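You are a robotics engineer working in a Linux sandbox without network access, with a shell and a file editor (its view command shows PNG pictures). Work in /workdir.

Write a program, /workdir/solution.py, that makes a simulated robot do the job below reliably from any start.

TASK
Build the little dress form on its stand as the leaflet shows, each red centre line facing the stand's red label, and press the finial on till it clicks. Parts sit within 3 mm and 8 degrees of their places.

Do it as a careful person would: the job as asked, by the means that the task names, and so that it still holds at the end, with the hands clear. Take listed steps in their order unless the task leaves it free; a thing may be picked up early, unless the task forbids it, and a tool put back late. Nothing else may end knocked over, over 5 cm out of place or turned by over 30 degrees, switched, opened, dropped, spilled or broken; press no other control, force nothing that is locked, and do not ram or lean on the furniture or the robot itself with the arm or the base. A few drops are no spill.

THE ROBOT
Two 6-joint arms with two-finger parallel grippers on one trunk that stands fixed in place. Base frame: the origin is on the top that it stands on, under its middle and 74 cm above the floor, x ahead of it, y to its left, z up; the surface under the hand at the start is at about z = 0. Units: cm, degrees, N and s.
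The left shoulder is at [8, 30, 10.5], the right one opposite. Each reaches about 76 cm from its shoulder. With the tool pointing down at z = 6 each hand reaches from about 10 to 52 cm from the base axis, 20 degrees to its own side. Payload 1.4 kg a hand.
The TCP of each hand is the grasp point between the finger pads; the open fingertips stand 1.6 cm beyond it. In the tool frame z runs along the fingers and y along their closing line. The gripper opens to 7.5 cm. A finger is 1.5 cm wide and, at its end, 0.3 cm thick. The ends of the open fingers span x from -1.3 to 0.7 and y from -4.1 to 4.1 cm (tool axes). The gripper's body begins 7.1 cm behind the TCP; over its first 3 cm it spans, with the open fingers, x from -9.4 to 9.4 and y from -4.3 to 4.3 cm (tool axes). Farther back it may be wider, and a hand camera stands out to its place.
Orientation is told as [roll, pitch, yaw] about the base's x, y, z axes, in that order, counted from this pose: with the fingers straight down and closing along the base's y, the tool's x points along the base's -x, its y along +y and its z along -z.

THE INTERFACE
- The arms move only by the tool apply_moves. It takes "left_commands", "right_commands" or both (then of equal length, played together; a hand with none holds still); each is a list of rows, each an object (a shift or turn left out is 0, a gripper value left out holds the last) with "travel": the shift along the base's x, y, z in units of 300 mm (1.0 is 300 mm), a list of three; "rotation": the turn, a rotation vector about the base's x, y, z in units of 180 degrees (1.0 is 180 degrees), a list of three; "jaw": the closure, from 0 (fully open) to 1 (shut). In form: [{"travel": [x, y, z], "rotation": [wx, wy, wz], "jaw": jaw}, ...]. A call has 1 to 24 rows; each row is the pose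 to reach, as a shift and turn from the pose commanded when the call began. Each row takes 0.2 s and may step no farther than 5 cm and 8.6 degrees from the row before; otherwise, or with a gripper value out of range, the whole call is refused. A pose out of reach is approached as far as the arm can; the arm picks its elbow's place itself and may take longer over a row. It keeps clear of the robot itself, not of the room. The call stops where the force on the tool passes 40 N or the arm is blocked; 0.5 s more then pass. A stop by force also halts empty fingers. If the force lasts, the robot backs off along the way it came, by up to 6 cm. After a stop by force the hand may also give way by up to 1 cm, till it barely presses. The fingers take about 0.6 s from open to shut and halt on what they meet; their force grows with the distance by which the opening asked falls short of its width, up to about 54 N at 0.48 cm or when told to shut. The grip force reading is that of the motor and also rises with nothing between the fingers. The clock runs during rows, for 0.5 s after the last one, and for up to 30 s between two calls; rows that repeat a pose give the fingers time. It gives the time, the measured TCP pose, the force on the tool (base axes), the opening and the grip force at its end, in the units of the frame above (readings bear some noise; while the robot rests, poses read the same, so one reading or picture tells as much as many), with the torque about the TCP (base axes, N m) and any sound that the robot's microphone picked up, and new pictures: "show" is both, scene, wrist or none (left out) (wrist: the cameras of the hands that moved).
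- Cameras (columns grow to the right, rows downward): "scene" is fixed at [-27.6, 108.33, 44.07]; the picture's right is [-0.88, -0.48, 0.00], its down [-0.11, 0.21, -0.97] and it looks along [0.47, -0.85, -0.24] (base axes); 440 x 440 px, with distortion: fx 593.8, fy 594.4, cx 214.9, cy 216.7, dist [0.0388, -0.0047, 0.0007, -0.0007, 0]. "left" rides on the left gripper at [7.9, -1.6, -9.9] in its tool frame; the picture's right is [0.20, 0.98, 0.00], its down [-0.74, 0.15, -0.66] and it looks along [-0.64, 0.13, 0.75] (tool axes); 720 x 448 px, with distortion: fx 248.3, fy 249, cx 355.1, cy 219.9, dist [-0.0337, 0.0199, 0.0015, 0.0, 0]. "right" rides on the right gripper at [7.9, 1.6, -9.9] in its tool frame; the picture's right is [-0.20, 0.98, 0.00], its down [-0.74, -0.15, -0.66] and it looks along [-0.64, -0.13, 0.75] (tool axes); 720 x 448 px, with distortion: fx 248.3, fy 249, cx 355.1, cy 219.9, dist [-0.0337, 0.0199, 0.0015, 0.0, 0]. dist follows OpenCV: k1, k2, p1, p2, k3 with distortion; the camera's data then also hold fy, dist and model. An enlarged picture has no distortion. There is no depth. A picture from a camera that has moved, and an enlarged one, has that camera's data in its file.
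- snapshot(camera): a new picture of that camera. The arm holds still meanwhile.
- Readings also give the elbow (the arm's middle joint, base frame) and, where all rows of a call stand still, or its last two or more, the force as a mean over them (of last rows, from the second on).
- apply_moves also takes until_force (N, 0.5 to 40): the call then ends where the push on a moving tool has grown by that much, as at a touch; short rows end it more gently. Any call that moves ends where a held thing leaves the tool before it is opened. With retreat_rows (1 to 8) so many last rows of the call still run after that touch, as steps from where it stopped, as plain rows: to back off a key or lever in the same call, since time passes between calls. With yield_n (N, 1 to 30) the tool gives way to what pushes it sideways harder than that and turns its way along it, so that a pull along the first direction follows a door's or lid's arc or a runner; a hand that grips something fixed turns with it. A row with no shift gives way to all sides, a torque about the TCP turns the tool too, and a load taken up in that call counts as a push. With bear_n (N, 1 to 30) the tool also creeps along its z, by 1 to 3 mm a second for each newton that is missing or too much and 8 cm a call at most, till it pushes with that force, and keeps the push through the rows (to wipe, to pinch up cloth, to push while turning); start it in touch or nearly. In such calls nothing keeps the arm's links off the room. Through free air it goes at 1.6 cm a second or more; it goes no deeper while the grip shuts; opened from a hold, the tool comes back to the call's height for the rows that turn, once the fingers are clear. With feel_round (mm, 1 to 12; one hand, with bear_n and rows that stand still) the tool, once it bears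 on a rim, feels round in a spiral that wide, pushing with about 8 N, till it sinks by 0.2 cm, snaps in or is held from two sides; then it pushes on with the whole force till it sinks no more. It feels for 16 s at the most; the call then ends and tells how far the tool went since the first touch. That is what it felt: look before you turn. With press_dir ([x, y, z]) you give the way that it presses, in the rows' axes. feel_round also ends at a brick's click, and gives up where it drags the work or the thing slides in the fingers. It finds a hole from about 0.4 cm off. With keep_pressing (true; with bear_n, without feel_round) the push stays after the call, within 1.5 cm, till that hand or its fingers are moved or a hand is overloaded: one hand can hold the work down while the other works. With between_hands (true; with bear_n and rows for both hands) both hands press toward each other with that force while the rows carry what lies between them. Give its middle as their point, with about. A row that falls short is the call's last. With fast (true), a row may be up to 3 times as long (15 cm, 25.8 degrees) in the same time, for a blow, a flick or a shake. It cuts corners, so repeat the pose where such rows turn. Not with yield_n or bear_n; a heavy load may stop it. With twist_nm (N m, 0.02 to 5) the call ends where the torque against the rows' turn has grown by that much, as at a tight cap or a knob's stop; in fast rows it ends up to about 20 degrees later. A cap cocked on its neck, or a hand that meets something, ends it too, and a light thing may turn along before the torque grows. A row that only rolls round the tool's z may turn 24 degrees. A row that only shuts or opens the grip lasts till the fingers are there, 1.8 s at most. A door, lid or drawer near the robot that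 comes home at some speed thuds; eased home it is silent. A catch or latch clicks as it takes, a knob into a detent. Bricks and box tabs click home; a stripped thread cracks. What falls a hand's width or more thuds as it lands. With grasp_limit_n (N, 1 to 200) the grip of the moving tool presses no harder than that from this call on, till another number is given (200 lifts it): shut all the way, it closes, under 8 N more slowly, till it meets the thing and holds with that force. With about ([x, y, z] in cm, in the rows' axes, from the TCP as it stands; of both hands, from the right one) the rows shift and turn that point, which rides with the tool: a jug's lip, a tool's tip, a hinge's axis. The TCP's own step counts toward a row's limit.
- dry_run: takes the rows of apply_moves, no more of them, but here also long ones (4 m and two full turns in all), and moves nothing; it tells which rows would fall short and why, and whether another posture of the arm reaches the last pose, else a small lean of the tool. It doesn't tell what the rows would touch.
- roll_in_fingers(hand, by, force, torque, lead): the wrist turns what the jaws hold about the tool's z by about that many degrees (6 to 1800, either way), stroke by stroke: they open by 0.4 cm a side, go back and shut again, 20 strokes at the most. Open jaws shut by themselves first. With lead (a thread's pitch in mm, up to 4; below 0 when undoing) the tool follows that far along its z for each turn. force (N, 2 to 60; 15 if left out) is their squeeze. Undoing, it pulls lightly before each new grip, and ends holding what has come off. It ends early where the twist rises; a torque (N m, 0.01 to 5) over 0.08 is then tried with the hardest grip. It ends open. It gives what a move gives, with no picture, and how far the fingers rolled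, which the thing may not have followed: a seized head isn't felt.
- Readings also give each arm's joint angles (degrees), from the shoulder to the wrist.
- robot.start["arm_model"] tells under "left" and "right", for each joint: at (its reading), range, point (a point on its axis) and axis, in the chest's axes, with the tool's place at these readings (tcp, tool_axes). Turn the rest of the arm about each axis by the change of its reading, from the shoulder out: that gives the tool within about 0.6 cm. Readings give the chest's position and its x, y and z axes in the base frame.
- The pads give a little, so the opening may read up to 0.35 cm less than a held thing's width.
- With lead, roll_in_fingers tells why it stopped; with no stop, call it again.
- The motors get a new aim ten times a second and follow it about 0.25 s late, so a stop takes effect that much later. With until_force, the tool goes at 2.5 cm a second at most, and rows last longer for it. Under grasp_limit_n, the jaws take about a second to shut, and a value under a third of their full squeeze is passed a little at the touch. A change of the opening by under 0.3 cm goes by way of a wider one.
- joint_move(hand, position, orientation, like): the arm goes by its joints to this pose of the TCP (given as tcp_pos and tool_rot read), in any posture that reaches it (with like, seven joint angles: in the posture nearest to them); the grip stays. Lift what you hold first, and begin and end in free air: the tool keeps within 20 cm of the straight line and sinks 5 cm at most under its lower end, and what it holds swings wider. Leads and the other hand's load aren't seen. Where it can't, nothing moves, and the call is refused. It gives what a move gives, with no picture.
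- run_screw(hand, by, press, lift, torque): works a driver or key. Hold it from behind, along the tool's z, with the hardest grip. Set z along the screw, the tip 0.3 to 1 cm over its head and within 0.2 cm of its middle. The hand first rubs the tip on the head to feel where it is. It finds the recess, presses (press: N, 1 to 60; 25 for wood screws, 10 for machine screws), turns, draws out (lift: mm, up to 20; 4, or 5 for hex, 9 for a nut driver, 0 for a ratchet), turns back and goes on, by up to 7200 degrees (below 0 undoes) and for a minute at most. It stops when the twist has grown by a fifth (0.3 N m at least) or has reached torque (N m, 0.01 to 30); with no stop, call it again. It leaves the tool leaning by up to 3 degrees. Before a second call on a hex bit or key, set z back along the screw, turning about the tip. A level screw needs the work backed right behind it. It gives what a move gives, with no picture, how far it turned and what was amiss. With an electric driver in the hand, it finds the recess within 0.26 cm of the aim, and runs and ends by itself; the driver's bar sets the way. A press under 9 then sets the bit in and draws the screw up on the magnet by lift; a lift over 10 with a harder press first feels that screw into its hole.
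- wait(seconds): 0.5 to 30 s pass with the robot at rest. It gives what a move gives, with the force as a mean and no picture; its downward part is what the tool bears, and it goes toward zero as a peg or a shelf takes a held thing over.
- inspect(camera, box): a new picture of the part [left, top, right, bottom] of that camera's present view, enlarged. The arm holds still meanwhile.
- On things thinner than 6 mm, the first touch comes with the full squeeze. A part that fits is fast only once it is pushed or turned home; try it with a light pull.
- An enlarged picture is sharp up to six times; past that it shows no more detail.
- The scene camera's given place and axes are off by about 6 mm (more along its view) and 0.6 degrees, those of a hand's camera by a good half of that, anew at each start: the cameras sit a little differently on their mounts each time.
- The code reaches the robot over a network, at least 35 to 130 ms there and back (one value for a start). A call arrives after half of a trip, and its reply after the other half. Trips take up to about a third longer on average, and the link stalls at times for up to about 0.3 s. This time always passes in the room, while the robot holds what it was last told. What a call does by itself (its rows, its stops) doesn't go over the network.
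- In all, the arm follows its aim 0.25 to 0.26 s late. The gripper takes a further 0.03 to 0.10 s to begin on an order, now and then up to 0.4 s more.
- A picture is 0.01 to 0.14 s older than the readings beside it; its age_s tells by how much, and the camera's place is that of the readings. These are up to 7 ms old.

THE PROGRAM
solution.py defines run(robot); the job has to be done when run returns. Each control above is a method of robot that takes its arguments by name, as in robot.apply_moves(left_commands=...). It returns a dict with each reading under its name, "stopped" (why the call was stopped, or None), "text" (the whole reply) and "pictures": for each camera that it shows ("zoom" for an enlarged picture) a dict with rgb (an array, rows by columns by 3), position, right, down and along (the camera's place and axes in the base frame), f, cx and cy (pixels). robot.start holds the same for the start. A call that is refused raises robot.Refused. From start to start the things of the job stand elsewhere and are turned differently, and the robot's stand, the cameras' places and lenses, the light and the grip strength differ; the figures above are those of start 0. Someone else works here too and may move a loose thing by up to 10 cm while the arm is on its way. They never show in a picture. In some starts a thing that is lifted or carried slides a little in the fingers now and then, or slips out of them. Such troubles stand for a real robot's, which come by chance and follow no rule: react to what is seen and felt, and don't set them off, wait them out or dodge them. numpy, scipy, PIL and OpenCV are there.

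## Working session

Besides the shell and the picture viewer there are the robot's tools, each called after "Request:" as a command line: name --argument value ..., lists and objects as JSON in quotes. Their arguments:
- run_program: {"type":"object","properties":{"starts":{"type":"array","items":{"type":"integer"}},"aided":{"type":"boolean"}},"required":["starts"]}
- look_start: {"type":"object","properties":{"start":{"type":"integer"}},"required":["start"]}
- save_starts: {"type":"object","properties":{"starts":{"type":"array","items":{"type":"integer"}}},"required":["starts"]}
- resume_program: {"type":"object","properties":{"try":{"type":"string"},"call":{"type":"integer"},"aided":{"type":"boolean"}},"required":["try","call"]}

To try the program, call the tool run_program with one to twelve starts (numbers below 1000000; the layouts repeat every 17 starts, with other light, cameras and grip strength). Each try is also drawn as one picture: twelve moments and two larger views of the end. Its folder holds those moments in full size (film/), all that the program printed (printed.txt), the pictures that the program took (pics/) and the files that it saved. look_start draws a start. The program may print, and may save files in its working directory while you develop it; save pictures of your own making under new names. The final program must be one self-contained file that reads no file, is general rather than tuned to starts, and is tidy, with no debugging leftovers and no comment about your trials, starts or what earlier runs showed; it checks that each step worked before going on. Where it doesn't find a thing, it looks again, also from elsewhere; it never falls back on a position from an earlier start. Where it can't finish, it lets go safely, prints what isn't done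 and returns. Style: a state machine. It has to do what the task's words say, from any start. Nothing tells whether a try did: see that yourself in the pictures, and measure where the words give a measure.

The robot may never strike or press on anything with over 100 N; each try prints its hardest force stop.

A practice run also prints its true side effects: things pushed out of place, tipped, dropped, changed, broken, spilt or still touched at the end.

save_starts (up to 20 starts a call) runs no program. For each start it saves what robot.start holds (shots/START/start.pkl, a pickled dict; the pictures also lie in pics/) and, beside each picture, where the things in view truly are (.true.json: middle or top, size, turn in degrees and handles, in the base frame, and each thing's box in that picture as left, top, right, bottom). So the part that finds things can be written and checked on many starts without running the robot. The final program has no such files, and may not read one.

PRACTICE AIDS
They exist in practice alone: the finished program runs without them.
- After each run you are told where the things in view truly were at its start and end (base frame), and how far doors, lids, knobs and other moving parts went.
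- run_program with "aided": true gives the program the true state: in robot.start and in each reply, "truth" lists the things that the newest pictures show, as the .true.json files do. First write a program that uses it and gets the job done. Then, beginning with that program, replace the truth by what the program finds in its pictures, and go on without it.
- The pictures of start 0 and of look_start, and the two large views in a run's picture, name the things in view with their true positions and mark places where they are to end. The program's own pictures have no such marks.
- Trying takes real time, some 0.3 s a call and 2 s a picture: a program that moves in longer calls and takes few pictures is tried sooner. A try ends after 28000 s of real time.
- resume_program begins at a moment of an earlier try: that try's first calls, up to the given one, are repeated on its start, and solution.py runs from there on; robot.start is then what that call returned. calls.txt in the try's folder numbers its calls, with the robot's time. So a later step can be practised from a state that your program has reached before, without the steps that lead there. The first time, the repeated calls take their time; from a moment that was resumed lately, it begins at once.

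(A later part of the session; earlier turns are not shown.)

```bash
cd /workdir; cat src/j_find.py src/k_eyes.py
```

```text
# ---------------------------------------------------------------- finding parts

def directions(count):
    z, around = np.linspace(-1, 1, count), 2.39996 * np.arange(count)
    return np.c_[np.sqrt(1 - z * z) * np.cos(around), np.sqrt(1 - z * z) * np.sin(around), z]


SIGHT_LINES = directions(200)

# The turns that a coarse search has to tell apart, for a part that stands upright.
SEARCH_TURNS = {
    'stand': range(0, 180, 15), 'holder': range(0, 90, 22), 'hip': range(0, 180, 15), 'bust': range(0, 360, 18),
    'waist': range(0, 180, 18), 'cage': range(0, 180, 15), 'arm': range(0, 360, 45), 'neck': (0, 90), 'finial': (0,),
    'plate': (0,), 'pole': (0, 30, 60),
}


@functools.cache
def sketch(kind, line):
    """Some points of a part's outline as seen along one of the sight lines, and their normals."""
    P, N, _, _ = SHAPES[kind].outline(SHAPES[kind].middle + 30 * SIGHT_LINES[line])
    return np.stack([P, N])[:, np.linspace(0, len(P) - 1, 40).astype(int)].astype('f4')


@functools.cache
def attitudes(kind):
    """The ways, other than upright, in which a part can come to rest."""
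    skin, downs = SHAPES[kind].skin - SHAPES[kind].middle, directions(1500)
    height = (skin @ downs.T).max(0)
    found = [-EZ]
    for i in np.argsort(height):
        if height[i] <= height[downs @ downs[i] > 0.97].min() + 0.01 and (found @ downs[i]).max() < 0.75:
            found.append(downs[i])
    return [turn_between(down, -EZ) if down[2] < 0.999 else rx(180) for down in found[1:]]


class EdgeMap:
    """For each pixel of a picture and each of eight directions, how far it is to an edge that runs so."""

    def __init__(self, shot):
        self.shot = shot
        r, g, b = np.moveaxis(shot.lens.tones(1.0), -1, 0)
        channels = np.dstack([(r + g + b) / 3, r - b, 1.4 * (r - g)])
        gx, gy = (cv2.Sobel(channels, cv2.CV_32F, *order) / 8 for order in ((1, 0), (0, 1)))
        even, odd = (gx * gx - gy * gy).sum(-1), 2 * (gx * gy).sum(-1)
        strength, angle = np.hypot(even, odd) ** 0.5, np.arctan2(odd, even) / 2
        y, x = np.indices(r.shape, 'f4')
        beside = [cv2.remap(strength, x + s * np.cos(angle), y + s * np.sin(angle), cv2.INTER_LINEAR) for s in (-1, 1)]
        self.blue = cv2.erode((b - r > 0.2).astype('u1'), np.ones((5, 5), 'u1')) > 0
        edge = (strength >= np.maximum(*beside)) & (strength > max(0.018, 3.5 * np.median(strength))) & ~self.blue
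        self.distance = np.array([cv2.distanceTransform((~edge | (np.cos(2 * angle - k * np.pi / 4) < 0.72)).astype('u1'), cv2.DIST_L2, 3)
                                  for k in range(8)])
        coarse = np.c_[x[::4, ::4].ravel(), y[::4, ::4].ravel()]
        free = shot.sees(carry(shot.pose, 24 * shot.lens.rays(coarse.astype(float))))
        self.free = cv2.resize(free.reshape(x[::4, ::4].shape).astype('u1'), r.shape[::-1], interpolation=cv2.INTER_NEAREST) > 0

    def look_up(self, C):
        """Rows and columns of points in the camera's frame, and whether the picture shows them."""
        uv = self.shot.lens.pixels(C)
        u, v = np.moveaxis(np.clip(uv + 0.5, 0, self.shot.lens.size - 1).astype(int), -1, 0)
        return v, u, self.free[v, u] & (C[..., 2] > 1)

    def is_bare(self, P):
        """Whether the picture shows the points, and no edge anywhere near them."""
        C = carry(inverse(self.shot.pose), P)
        v, u, shown = self.look_up(C)
        reach = 3.2 * self.shot.lens.f[0] / np.maximum(C[:, 2], 1)
        around = cv2.distanceTransform(self.free.astype('u1'), cv2.DIST_L2, 3)[v, u]
        return shown & (self.distance[:, v, u].min(0) > reach) & (around > reach)

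    def match(self, kind, poses, tolerance):
        """For each pose, how much of the outline lies on edges, and how much of it the picture shows."""
        local = (inverse(self.shot.pose) @ poses).astype('f4')
        R, middle = local[:, :3, :3], local[:, :3, :3] @ SHAPES[kind].middle + local[:, :3, 3]
        near = self.shot.lens.shows(self.shot.lens.pixels(middle), -10) & (np.linalg.norm(middle, axis=1) < 58) & (middle[:, 2] > 4)
        hits, total = np.zeros((2, len(poses)))
        if near.any():
            lines, index = np.unique((-(middle[near, None] @ R[near])[:, 0] @ SIGHT_LINES.T).argmax(1), return_inverse=True)
            turned_sketch = np.array([sketch(kind, line) for line in lines])[index] @ R[near, None].swapaxes(-1, -2)
            C, N = turned_sketch[:, 0] + local[near, None, :3, 3], turned_sketch[:, 1]
            v, u, shown = self.look_up(C)
            way = np.round(np.arctan2(N[..., 1], N[..., 0]) * 8 / np.pi).astype(int) % 8
            miss = self.distance[way, v, u] * C[..., 2] / self.shot.lens.f[0] / tolerance
            hits[near], total[near] = (np.maximum(0, 1 - miss * miss) * shown).mean(1), shown.mean(1)
        return hits, total


def resting(room, kind, turn, places):
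    """Poses of a part that is turned so and rests at each of the places, leaning where it is on the board's edge."""
    skin = (SHAPES[kind].skin - SHAPES[kind].middle) @ turn.T
    foot = skin[skin[:, 2] < skin[:, 2].min() + 0.3, :2]
    local = (places - room.board[:3, 3]) @ room.board[:3, :2]
    beyond = np.abs(local) - BOARD_HALF
    outward = (np.sign(local) * (beyond == beyond.max(1, keepdims=True))) @ room.board[:2, :2].T
    beyond, extent = beyond.max(1), foot @ outward.T
    lean = np.where((beyond > 0) & (beyond < -extent.min(0) - 0.1), BOARD_TOP / np.maximum(beyond + extent.max(0), 1.8), 0)
    R = Rotation.from_rotvec(np.cross(EZ, np.c_[outward, 0 * lean]) * lean[:, None]).as_matrix()
    poses = np.tile(np.eye(4), (len(places), 1, 1))
    poses[:, :3, :3] = R @ turn
    poses[:, :3, 3] = np.c_[places[:, :2], np.where(beyond > 0, lean * extent.max(0), BOARD_TOP)]
    poses[:, :3, 3] -= R @ (turn @ SHAPES[kind].middle + skin[:, 2].min() * EZ)
    return poses


def loose_doubt(room, thing, turn, shift):
    """How far off a loose part may be; where it stands flat, it can neither lean nor float."""
    foot = carry(thing.pose, thing.shape.skin[thing.shape.skin[:, 2] < 0.3])
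    inside = room.inside_board(foot)
    if lean_of(thing.pose) < 3 and thing.pose[2, 3] < 1 and (inside.min() > -0.5 * np.ptp(inside) + 0.8 or inside.max() < -0.8):
        return spread([1.5 if thing.kind == 'pole' else 0.25] * 2 + [turn], [shift, shift, 0.04])
    return spread([max(3, turn / 3)] * 2 + [turn], [shift, shift, 0.25])


# The red marks: points along each, the way it faces, and how many degrees round the part its surroundings reach.
MARKS = {kind: (SHAPES[kind].solids[0].front_line(), -EY, sweep)
         for kind, sweep in (('hip', 20), ('waist', 24), ('bust', 22), ('neck', 36))}
MARKS['stand'] = (along_line([0, -3.8, 1.4], [0, -2.6, 1.4]), EZ, 80)


def red_evidence(thing, shots, others):
    """How strongly the pictures speak for the red mark where the thing's pose has it: over 0 for, under 0 against."""
    line, normal, sweep = MARKS[thing.kind]
    fan = carry(thing.pose, [line @ rz(angle).T for angle in np.linspace(-sweep, sweep, 25)])
    total = 0.0
    for shot in shots:
        facing = unit(shot.eye - fan[12]) @ thing.pose[:3, :3] @ normal
        seen = shot.sees(fan[12], [thing, *others]) & (facing > 0.25)
        if seen.sum() >= 4:
            tones = sample(shot.lens.tones(1.0), shot.project(fan[:, seen]))
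            redness = np.median(tones[..., 0] - tones[..., 1], 1)
            contrast = redness[8:17].max() - max(np.median(redness[:7]), np.median(redness[-7:]))
            pixels = min(2, 0.19 * facing[seen].mean() * shot.lens.f[0] / np.linalg.norm(shot.eye - thing.middle))
            total += seen.mean() * pixels * np.clip(contrast / (0.025 * pixels + 0.015) - 1, -0.7, 1)
    return total


def face_front(thing, shots, others):
    """Turns a part about its axis to where the pictures have its red mark; True if that changed its pose."""
    if thing.kind not in MARKS:
        return False
    poses = [thing.pose @ pose(R=rz(turn)) for turn in (ROUND if thing.kind == 'neck' else (0, 180))]
    evidence = np.array([red_evidence(thing.moved(at), shots, others) for at in poses])
    if evidence.max() - evidence[0] < 0.15 + 0.3 * evidence.max():
        return False
    thing.pose = poses[(ndimage.gaussian_filter1d(evidence, len(poses) / 20, mode='wrap') + evidence / 2).argmax()]
    return True


class Finder:
    """Searches pictures for parts round a place on the table."""

    def __init__(self, room, centre, radius):
        self.room, self.maps = room, []
        self.cells = room.table_cells(centre, radius, 1.0)

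    def add(self, shot):
        self.maps.append(EdgeMap(shot))
        self.cells = self.cells[~self.maps[-1].is_bare(self.cells + EZ)]

    def score(self, kind, poses, tolerance):
        hits, total = np.sum([edges.match(kind, poses, tolerance) for edges in self.maps], 0)
        return hits / (total + 0.8)

    def proposals(self, kind, turns, count):
        """The poses, well apart, at which the part's outline lies best on the edges."""
        cells = self.cells
        for thing in self.room.things:
            if (thing.kind, kind) != ('holder', 'pole') and thing.pose[2, 3] < 4:
                cells = cells[thing.gap(cells + 0.6 * EZ) > 0.3]
        if not len(cells):
            return []
        scores = np.array([self.score(kind, resting(self.room, kind, turn, cells), 1.0) for turn in turns])
        steps = np.array(list(itertools.product((-0.5, 0, 0.5), (-0.5, 0, 0.5), [0])))
        found = []
        for _ in range(4 * count):
            i, j = np.unravel_index(scores.argmax(), scores.shape)
            alike = [np.trace(turn.T @ turns[i]) > 2.3 for turn in turns]
            scores[np.ix_(alike, np.linalg.norm(cells - cells[j], axis=1) < 1.9)] = 0
            poses = np.concatenate([resting(self.room, kind, rz(d) @ turns[i], cells[j] + steps) for d in (-7, 0, 7)])
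            fine = self.score(kind, poses, 0.5)
            found.append((fine.max(), poses[fine.argmax()]))
        return [at for score, at in sorted(found, key=lambda item: -item[0])[:count] if score > 0.2]

    def views(self, thing):
        """The pictures that show the thing best."""
        points = carry(thing.pose, thing.shape.skin[::10])
        worth = [edges.shot.sees(points, self.room.things).mean() / np.linalg.norm(edges.shot.eye - thing.middle) for edges in self.maps]
        return [self.maps[i].shot for i in np.argsort(worth)[::-1][:6] if worth[i] > 0.006]

    def verified(self, thing):
        """Fits the part, and tells how far the pictures bear it out."""
        shots = self.views(thing)
        for reaches in ((0.7, 0.4), (0.25, 0.15)):
            thing.doubt = loose_doubt(self.room, thing, 12, 0.6)
            fit([thing], shots, self.room.things, reaches, cameras=False)
        values = [trace.support() for trace in trace_all([thing], shots, self.room.things, 0.1)]
        return sum(value.mean() for value in values) / (len(values) + 0.5) if len(values) > 1 else 0.0

    def find(self, kind, any_way_up):
        """The best supported part of that kind which isn't known yet, or None."""
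        starts = self.proposals(kind, [rz(yaw) for yaw in SEARCH_TURNS[kind]], 3)
        starts += [thing.pose for thing in self.room.things if (thing.kind, kind) == ('holder', 'pole')]
        if any_way_up and kind not in ('stand', 'holder', 'plate'):
            starts += self.proposals(kind, [rz(yaw) @ turn for turn in attitudes(kind) for yaw in range(0, 360, 20)], 6)
        things = [Thing(kind, SHAPES[kind], at) for at in starts]
        scores = [self.verified(thing) for thing in things]
        log('      find', kind, any_way_up, np.round(scores, 2))
        if not things or max(scores) < (0.4 if any_way_up else 0.48):
            return None
        thing = things[np.argmax(scores)]
        if face_front(thing, [edges.shot for edges in self.maps], self.room.things):
            self.verified(thing)
        return thing

# ---------------------------------------------------------------- keeping track of things

# Everything that is to be found, in the order in which it is looked for.
KIT = ('stand', 'holder', 'hip', 'bust', 'waist', 'cage', 'pole', 'first arm', 'second arm', 'neck', 'finial', 'plate')
PLAIN, PRESENT = 0.55, 0.4


def points_of(thing, every=5):
    return carry(thing.pose, thing.shape.skin[::every])


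class Eyes:
    """Knows where the things of the kit are, and keeps that in step with what the cameras show."""

    def __init__(self, planner):
        self.planner, self.rig, self.room = planner, planner.rig, planner.room
        self.parts = {}
        self.last_seen = {}
        self.doubted = []

    @property
    def missing(self):
        return [name for name in KIT if name not in self.parts]

    def forget(self, name):
        self.last_seen[name] = thing = self.parts.pop(name)
        if thing in self.room.things:
            self.room.things.remove(thing)

    def calibrate(self):
        """Finds the fingers and the board, and returns the pictures taken for that."""
        arms, taken = list(self.rig.arms.values()), []
        for arm in arms:
            picture = self.rig.robot.start['pictures'][arm.hand]
            arm.find_fingers(Lens(picture))
            taken.append((arm, arm.snapshot(picture)))
        for turn in (0, 35, -30):
            for arm in arms:
                start = arm.tool
                way = [start, lifted(start @ pose(R=ry(-22)), 6)] if turn == 0 else [start]
                arm.follow([joints_for(arm.hand, T, 9) for T in [*way, lookout(arm.hand, turn)]])
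                self.rig.pause()
                taken.append((arm, arm.snapshot()))
                if arm.model.eye is arm.model.mount:
                    arm.find_fingers(taken[-1][1].lens)
            self.room.board = find_board([shot for _, shot in taken])
            if self.room.board is not None:
                for arm, shot in taken[::-1]:
                    arm.locate(shot)
                if all(arm.model.sightings for arm in arms):
                    break
        if self.room.board is None:
            raise Trouble('the project board is nowhere to be seen')
        self.rig.recentre([shot for _, shot in taken])
        return taken

    def look_round(self, scout, arm, looks):
        self.rig.park(arm.other)
        return [(arm, shot) for shot in (scout.look(arm) for _ in range(looks)) if shot]

    def survey(self, taken):
        """Looks over the whole table with both hands and finds what it can."""
        scout = Scout(self.planner, self.room.board[:3, 3], 45, [shot for _, shot in taken])
        for arm in self.rig.arms.values():
            taken = taken + self.look_round(scout, arm, 5)
        for arm, shot in taken:
            if not shot.located:
                arm.locate(shot)
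        self.rig.recentre(scout.shots)
        finder = Finder(self.room, self.room.board[:3, 3], 58)
        for shot in scout.shots:
            finder.add(shot)
        self.identify(finder)
        return scout, finder

    def search(self, centre, radius, looks, tools=None):
        """Looks round a place, with one free hand after the other, until nothing is missing."""
        arms = sorted((arm for arm in self.rig.arms.values() if not arm.load), key=lambda arm: -SIDE[arm.hand] * centre[1])
        for arm in arms:
            arm.climb()
        self.room.unseen = 10.5
        scout, finder = tools or (Scout(self.planner, centre, radius), Finder(self.room, centre, radius + 10))
        for arm in arms:
            for _, shot in self.look_round(scout, arm, looks):
                finder.add(shot)
            self.identify(finder)
            if not self.missing:
                break

    def identify(self, finder):
        for any_way_up in (False, True):
            for name in self.missing:
                thing = finder.find(kind_of(name), any_way_up)
                if thing:
                    self.parts[name] = thing
                    self.room.things.append(thing)
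                    log('   found', name, thing)
        if not self.missing:
            self.room.unseen = 0.0

    def refit(self, thing, shots, starts, doubt, base=None):
        """Fits a thing, and its base with it, from one start after the other until it shows plainly; tells the support."""
        others = [other for other in self.room.things if other not in (thing, base)]
        best = (-1.0, None, None)
        for at, reach in starts:
            trial, cameras = [thing.moved(at)], [copy.copy(shot) for shot in shots]
            for _ in range(2):
                trial[0].doubt = doubt(trial[0], reach)
                trial[1:] = [base.moved(base.pose, spread([0.3, 0.3, 1], [0.16 * reach] * 2 + [0.03]))] if base else []
                fit(trial, cameras, others, [r for r in (1.2, 0.8, 0.45, 0.2, 0.1) if r <= reach])
                if not face_front(trial[0], cameras, others + trial[1:]):
                    break
            share, count = support(trial[0], cameras, others + trial[1:])
            best = max(best, (share * min(1, count / 40), trial, cameras), key=lambda item: item[0])
            if best[0] > PLAIN:
                break
        log('      refit', thing.kind, '%.2f' % best[0], best[1], shots, others)
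        if best[0] > PRESENT:
            for known, fitted in zip([*shots, thing, base], best[2] + best[1]):
                known.pose = fitted.pose
        return best[0]

    def confirm(self, thing, arm):
        """Measures a loose part from close by; tells the error of the arm's pose there, or None if the part is gone."""
        shot = arm.zoom(points_of(thing))
        starts = [(thing.pose, 0.5), (thing.pose, 1.2)]
        if self.refit(thing, [shot], starts, lambda part, reach: loose_doubt(self.room, part, 8 * reach, 0.6 * reach)) > PRESENT:
            return arm.error_in(shot)
        return None

    def measure_load(self, arm, shots, reach, base=None):
        """Measures how the part lies in the fingers, even if it has slid; tells the error of the arm's pose, or None."""
        held, tool = arm.carried(), arm.tool
        slides = [pose([x, 0, z], ry(turn)) for x, z, turn in
                  [(0, 0, 0), (0, 0.8, 0), (0, 0, 14), (0, 0, -14), (0.8, 0.3, 0), (-0.8, 0.3, 0), (0, 0.5, 28), (0, 0.5, -28)]]
        starts = [(held.pose, reach)] + [(tool @ slide @ arm.load.pose, 1.2) for slide in slides]
        for shot in shots:
            shot.doubt = shot.doubt + spread(0.1, 0.05)
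        if self.refit(held, shots, starts, lambda part, width: spread(6 * width ** 2, 0.5 * width ** 2), base) <= PRESENT:
            return None
        error = arm.error_in(shots[0])
        arm.load.pose = inverse(tool) @ error @ held.pose
        return error

    def check_round(self, shot):
        """The names of the things that the picture should show and doesn't."""
        edges, gone = EdgeMap(shot), []
        for name, thing in self.parts.items():
            if thing in self.room.things and np.linalg.norm(thing.middle - shot.eye) < 36 and self.doubted.count(name) < 2:
                in_view = shot.sees(points_of(thing), [other for other in self.room.things if other is not thing]).mean()
                (hits,), (total,) = edges.match(thing.kind, thing.pose[None], 0.6)
                if in_view > 0.75 and total > 0.7 and thing.pose[2, 3] < 4 and name != 'holder':
                    log('      round', name, '%.2f' % (hits / total))
                    if hits < 0.2 * total:
                        gone.append(name)
        self.doubted += gone
        return gone
```

```bash
cd /workdir; cat src/l_job.py
```

```text
# ---------------------------------------------------------------- the job

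MOST_SETBACKS = 14
MOST_LEGS = 70
SEATED = np.array([0.22, 0.2, 7.0])


class State(enum.Enum):
    SURVEY = enum.auto()
    SEARCH = enum.auto()
    CHOOSE = enum.auto()
    FETCH = enum.auto()
    SET_DOWN = enum.auto()
    PRESENT = enum.auto()
    LINE_UP = enum.auto()
    ENTER = enum.auto()
    SEAT = enum.auto()
    PRESS = enum.auto()
    RELEASE = enum.auto()
    CHECK = enum.auto()
    AUDIT = enum.auto()
    RECOVER = enum.auto()
    WITHDRAW = enum.auto()
    END = enum.auto()


class Job:
    """The state machine: each state is the method of that name, which returns the next state."""

    def __init__(self, robot):
        self.rig = Rig(robot)
        self.room = self.rig.room
        self.planner = Planner(self.rig)
        self.eyes = Eyes(self.planner)
        self.parts = self.eyes.parts
        self.built = []
        self.name = self.leg = self.error = self.trouble = None
        self.setbacks = collections.Counter()
        self.legs = self.attempts = 0
        self.clicked = False

    def run(self):
        state = State.SURVEY
        while state is not State.END:
            log('STATE', state, self)
            try:
                state = getattr(self, state.name.lower())()
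            except (Trouble, self.rig.robot.Refused) as trouble:
                log('TROUBLE', trouble)
                self.trouble = trouble
                self.setbacks[self.name] += 1
                hopeless = self.room.board is None or self.setbacks[self.name] > MOST_SETBACKS + 3
                state = State.END if state is State.WITHDRAW else State.WITHDRAW if hopeless else State.RECOVER
        self.report()

    def report(self):
        undone = [name for name in STEPS if name not in self.built]
        if undone:
            print(f"Not done: {', '.join(undone)} not in place ({self.trouble}).")
        elif not self.clicked:
            print('The form is built, but the finial was not heard to click.')
        else:
            print('The form is built and the finial has clicked.')

    @property
    def arm(self):
        return self.leg.arm

    @property
    def joint(self):
        return STEPS[self.name]

    @property
    def base(self):
        return self.parts[self.joint.base]

    def place_of(self, name):
        """The pose that a part has in the form, or will have."""
        if name == 'stand' or name in self.built:
            return self.parts[name].pose
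        return self.place_of(STEPS[name].base) @ STEPS[name].seat

    def lose(self, *names):
        for name in names:
            self.eyes.forget(name)
        self.built = [name for name in self.built if name not in names]
        return State.SEARCH

    # ---- finding

    def survey(self):
        tools = self.eyes.survey(self.eyes.calibrate())
        if self.eyes.missing:
            self.eyes.search(self.room.board[:3, 3], 45, 3, tools)
        if all(name in self.parts for name in ('first arm', 'second arm')):
            arms = sorted((self.parts['first arm'], self.parts['second arm']), key=lambda part: part.pose[1, 3])
            self.parts['first arm'], self.parts['second arm'] = arms
        return State.CHOOSE

    def search(self):
        """Looks for what is missing, first round where it was, then all over the table."""
        self.setbacks[self.name] += 1
        missing = self.eyes.missing
        for name in missing:
            if name not in self.parts and name in self.eyes.last_seen:
                self.eyes.search(self.eyes.last_seen[name].middle, 15, 3)
        if self.eyes.missing:
            self.eyes.search(self.room.board[:3, 3], 50, 6)
        if self.built and 'stand' in missing and 'stand' in self.parts:
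            move = self.parts['stand'].pose @ inverse(self.eyes.last_seen['stand'].pose)
            for name in self.built:
                self.parts[name].pose = move @ self.parts[name].pose
        if self.eyes.missing:
            self.setbacks[self.name] += 3
            raise Trouble(f"{', '.join(self.eyes.missing)} not found")
        return State.CHOOSE

    # ---- moving parts

    def plan(self, name, detour):
        """Sets the next leg for a part; False if there is none."""
        joint = STEPS[name]
        leg = self.planner.next_leg(self.parts[name], joint, joint.seats(self.place_of(joint.base)), detour)
        if leg:
            self.name, self.leg = name, leg
        log('   plan', name, detour, leg)
        return leg is not None

    def choose(self):
        """Decides which part goes where next: to its seat, to a better place on the board, or out of the way."""
        self.legs += 1
        if self.legs > MOST_LEGS or self.setbacks[self.name] > MOST_SETBACKS:
            return State.WITHDRAW
        if self.eyes.missing:
            return State.SEARCH
        loose = [name for name in STEPS if name not in self.built]
        if not loose:
            return State.AUDIT
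        holder = next((arm for arm in self.rig.arms.values() if arm.load), None)
        if holder:
            self.parts[self.name].pose = holder.carried().pose
            if self.plan(self.name, 4 if self.name == loose[0] and self.attempts < 6 else -np.inf):
                return State.PRESENT if self.leg.final else State.SET_DOWN
            raise Trouble(f'there is no place for the {self.name}')

        def distance(name, place):
            return np.linalg.norm((self.parts[name].middle - place)[:2])

        form = self.parts['stand'].middle
        for name in loose[1:]:
            if name not in ('cage', 'hip', 'waist') and distance(name, form) < FORM_ZONE and self.plan(name, -np.inf):
                return State.FETCH
        staged = self.name == loose[0] and self.leg and not self.leg.final
        if self.plan(loose[0], 99 if staged else 4):
            return State.FETCH
        self.setbacks[self.name] += 1
        for name in sorted(loose[1:], key=lambda other: distance(other, self.parts[loose[0]].middle)):
            if distance(name, self.parts[loose[0]].middle) < 18 and self.plan(name, -np.inf):
                return State.FETCH
        raise Trouble(f'there is no way to take the {loose[0]}')

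    def go(self, T):
        """Takes the working arm to a pose, or has later plans avoid that pose."""
        self.rig.park(self.arm.other)
        if not self.arm.travel(T):
            self.planner.shun(self.arm, self.leg.goal @ self.leg.grip if self.arm.load else self.parts[self.name].pose @ self.leg.grip)
            raise Trouble(f'there is no way for the {self.arm.hand} arm')
        self.rig.pause()
        return self.eyes.check_round(self.arm.snapshot())

    def fetch(self):
        arm, leg, part = self.arm, self.leg, self.parts[self.name]
        believed, rise = part.pose, rise_over(part.kind, part.pose)
        arm.open_to(opening_for(leg.width))
        gone = self.go(lifted(believed @ leg.grip, rise))
        error = None if gone else self.eyes.confirm(part, arm)
        if error is None:
            return self.lose(*gone or [self.name])
        if part.kind in ('plate', 'finial'):
            part.pose = part.pose @ pose(R=rz(-yaw_of(inverse(believed) @ part.pose)))
        if (np.array(apart(part.pose, believed)) > [0.6, 7]).any():
            return State.CHOOSE
        grip = error @ part.pose @ leg.grip
        arm.slide(lifted(grip, 1.2), 1.0, until_force=20)
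        arm.settle(lifted(grip, 1.2), 0.1, until_force=20)
        arm.slide(grip, 0.6, until_force=20)
        arm.settle(grip, 0.06, until_force=20)
        log('   at', difference(arm.tool, grip)[3:], arm.force)
        if apart(arm.tool, grip)[0] < 0.35:
            arm.open_to(0)
            log('   gap', arm.gap, leg.width)
            if -0.5 < arm.gap - leg.width < 0.35:
                self.room.things.remove(part)
                arm.load, self.attempts = part.moved(inverse(leg.grip)), 0
                arm.slide(lifted(arm.tool, rise), 1.0)
                return State.PRESENT if leg.final else State.SET_DOWN
            arm.open_to(opening_for(leg.width))
        arm.slide(lifted(arm.tool, rise), 1.0)
        self.planner.shun(arm, grip)
        raise Trouble(f'the fingers missed the {self.name}')

    def has_slid(self, rise):
        """Whether the part lies so differently in the fingers that the leg has to be planned anew."""
        grip = inverse(self.arm.load.pose)
        if self.leg.final:
            grip = inverse(self.leg.goal) @ self.joint.nearest_seat(self.base.pose, self.arm.carried().pose) @ grip
        distance, angle = apart(grip, self.leg.grip)
        log('   slid', '%.2f %.1f' % (distance, angle))
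        return (distance > 0.3 or angle > 5) and (angle > 35 or not self.planner.can_handle(
            self.arm, None, self.leg.goal @ grip, self.leg.width, rise))

    def set_down(self):
        arm, leg, part = self.arm, self.leg, self.parts[self.name]
        rise = rise_over(part.kind, leg.goal)
        gone = self.go(lifted(leg.goal @ inverse(arm.load.pose), rise))
        if gone:
            return self.lose(*gone)
        error = self.eyes.measure_load(arm, [arm.zoom(points_of(arm.carried()))], 0.8)
        if self.has_slid(rise):
            return State.CHOOSE
        down = (np.eye(4) if error is None else error) @ leg.goal @ inverse(arm.load.pose)
        arm.slide(lifted(down, 0.9), 1.0, until_force=15)
        for _ in range(3):
            arm.slide(lifted(down, -0.1), 0.3, until_force=12)
            log('   down', difference(arm.tool, down)[3:], arm.force)
            if arm.tool[2, 3] < down[2, 3] + 0.08 or arm.force[2] > 4:
                break
        part.pose = shifted(leg.goal, (arm.tool - down)[:3, 3] * [1, 1, 0])
        self.let_go(rise)
        arm.snapshot()
        return State.CHOOSE if self.eyes.confirm(part, arm) is not None else self.lose(self.name)

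    def let_go(self, rise):
        self.arm.load = None
        self.room.things.append(self.parts[self.name])
        self.arm.open_to(opening_for(self.leg.width))
        self.arm.slide(lifted(self.arm.tool, rise), 0.8)
        self.rig.pause()

    # ---- joining parts

    def target(self, height):
        """The pose of the hand that has the part at this height over its seat."""
        return self.error @ lifted(self.leg.goal, height) @ inverse(self.arm.load.pose)

    def off(self):
        """Where the held part is by the readings, from its seat."""
        return (self.arm.tool - self.target(0))[:3, 3]

    def zooms(self, part):
        near = points_of(self.base)
        near = near[np.linalg.norm(near - carry(part.pose, self.joint.mouth), axis=1) < 7 + self.joint.hover / 2]
        return [arm.zoom(np.r_[points_of(part), near]) for arm in (self.arm, self.arm.other)]

    def measure(self, reach=0.5):
        """Measures the held part against its seat with both cameras; tells how far it is off sideways, in height and in angle."""
        self.rig.pause()
        shots = self.zooms(self.arm.carried())
        self.error = self.eyes.measure_load(self.arm, shots, reach, self.base)
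        if self.error is None:
            self.attempts += 3
            raise Trouble(f'the {self.name} does not show in the fingers')
        held = self.arm.load.moved(inverse(self.error) @ self.arm.carried().pose)
        share = support(self.base, shots, [*self.room.things, held])[0]
        log('   measure', np.round(self.joint.offset(self.base.pose, held.pose), 2), 'base %.2f' % share, self.arm.force)
        if share < 0.3:
            self.lose('stand' if self.setbacks[self.name] < 6 else self.joint.base)
            raise Trouble(f'the {self.joint.base} has moved')
        if not self.has_slid(self.joint.hover):
            self.leg.goal = self.joint.nearest_seat(self.base.pose, held.pose)
            self.leg.grip = inverse(self.arm.load.pose)
            return self.joint.offset(self.base.pose, held.pose)
        raise Trouble(f'the {self.name} has slid in the fingers')

    def present(self):
        """Brings the part over its seat, and the other hand's camera to where it sees the joint."""
        arm, joint = self.arm, self.joint
        seated = self.leg.goal @ inverse(arm.load.pose)
        gone = self.go(lifted(seated, joint.hover))
        if gone:
            return self.lose(*gone)
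        entering = arm.load.moved(lifted(self.leg.goal, joint.entry + 0.5))
        points = np.r_[points_of(entering, 7), points_of(self.base, 7)]
        points = points[np.linalg.norm(points - carry(entering.pose, joint.mouth), axis=1) < 5]
        works = [lifted(seated, height) for height in (joint.hover, 0, joint.hover + 2)]
        views = self.planner.viewpoints(arm.other, points, works, [self.parts[name] for name in ('stand', *self.built)])
        if not any(arm.other.travel(T, 1) for T in views[self.attempts // 3:] + views):
            log('   no viewpoint', len(views))
        self.rig.pause()
        arm.other.snapshot()
        self.measure(0.8)
        return State.LINE_UP

    def line_up(self):
        """Brings the part's mouth right over the opening."""
        arm, entry = self.arm, self.joint.entry
        arm.slide(self.target(max(self.off()[2], entry + 0.8)), 0.4)
        arm.slide(self.target(entry + 0.8), 0.4, until_force=15)
        for _ in range(3):
            arm.slide(self.target(entry + 0.35), 0.3, until_force=15)
            log('   settle', self.off(), arm.force)
            if np.hypot(*self.off()[:2]) < 0.05 or self.off()[2] > entry + 0.75:
                break
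        if self.measure()[0] > 0.06:
            arm.slide(self.target(entry + 0.25), 0.3, until_force=15)
        return State.ENTER

    def push(self, height, force, aside=0.0):
        self.arm.slide(shifted(self.target(height), aside), 0.12, until_force=force)
        log('   push %.2f' % height, self.off(), self.arm.force)

    def enter(self):
        """Lowers the part into the opening; after a miss it aims a little to one side or another."""
        entry = self.joint.entry
        aside = rz(137 * self.attempts) @ EX * min(0.12, 0.04 * max(0, self.attempts - 1))
        for _ in range(2):
            self.push(entry - 0.35, 12, aside)
            if self.off()[2] < entry - 0.2 or self.arm.force[2] > 3:
                break
        if self.measure()[1] < entry - 0.15:
            return State.PRESS if self.name == 'finial' else State.SEAT
        return self.back_off()

    def back_off(self):
        self.attempts += 1
        self.arm.slide(lifted(self.arm.tool, max(1.0, self.joint.entry + 1 - self.off()[2])), 0.3)
        if self.attempts % 3:
            self.measure()
            return State.LINE_UP
        raise Trouble(f'the {self.name} does not go in')

    def seat(self):
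        for height in (self.joint.entry / 3, 0.05):
            self.push(height, 12)
        for _ in range(4):
            self.push(-0.15, 20)
            if self.measure()[1] < 0.12:
                return State.RELEASE
        return State.RELEASE if self.off()[2] < SEATED[1] else self.back_off()

    def press(self):
        """Presses the finial on until it clicks."""
        self.rig.heard = ''
        for height in (0.22, 0.05, *[-0.2] * 10):
            self.push(height, 20)
            self.clicked = any(sound in self.rig.heard for sound in ('snap', 'click'))
            if self.clicked or self.arm.force[2] > 28:
                break
        return State.RELEASE if self.clicked or self.measure()[1] < 0.1 else self.back_off()

    def release(self):
        arm = self.arm
        self.parts[self.name].pose = self.joint.facing_front(self.base.pose, inverse(self.error) @ arm.carried().pose)
        for _ in range(4):
            arm.slide(lifted(arm.tool, 0.1), 0.1)
            log('   eased', self.off(), arm.force)
            if arm.force[2] < 3:
                break
        self.let_go(self.joint.hover)
        return State.CHECK

    def check(self):
        """Looks whether the part sits in its place without the hand."""
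        part, joint = self.parts[self.name], self.joint
        starts = [(part.pose, 0.5), (joint.nearest_seat(self.base.pose, part.pose), 0.8), (part.pose, 1.2)]
        if self.eyes.refit(part, self.zooms(part), starts, lambda _, reach: spread(5 * reach, 0.4 * reach), self.base) <= PRESENT:
            return self.lose(self.name)
        offset = np.abs(joint.offset(self.base.pose, part.pose))
        log('   check', self.name, np.round(offset, 2), part)
        if (offset < SEATED).all() or self.name == 'finial' and self.clicked:
            part.pose = joint.facing_front(self.base.pose, part.pose)
            self.built.append(self.name)
            return State.CHOOSE
        raise Trouble(f'the {self.name} does not sit in its place')

    # ---- ending

    def audit(self):
        return State.WITHDRAW

    def recover(self):
        """Gets clear after a setback, and takes stock of a part that has left the fingers."""
        if self.leg and self.arm.has_dropped():
            part = self.parts[self.name]
            part.pose, self.arm.load = self.arm.carried().pose, None
            near_seat = self.leg.final and apart(part.pose, self.leg.goal)[0] < self.joint.hover + 1
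            self.arm.raise_by(3.0)
            if not near_seat:
                return self.lose(self.name)
            self.room.things.append(part)
            self.arm.open_to(opening_for(self.leg.width))
            self.rig.pause()
            return State.CHECK
        if self.leg and self.arm.load and self.leg.final:
            height = self.arm.carried().pose[2, 3] - self.leg.goal[2, 3]
            self.arm.raise_by(np.clip(self.joint.hover - height, 0, self.joint.hover))
        self.rig.pause()
        return State.CHOOSE

    def withdraw(self):
        """Puts down what is still held and takes both hands away."""
        if self.leg and self.arm.has_dropped():
            self.arm.load = None
        if self.room.board is not None:
            if self.leg and self.arm.load and self.plan(self.name, -np.inf):
                self.set_down()
            for arm in (self.arm.other, self.arm) if self.leg else self.rig.arms.values():
                self.rig.park(arm)
        return State.END


def run(robot):
    Job(robot).run()
```

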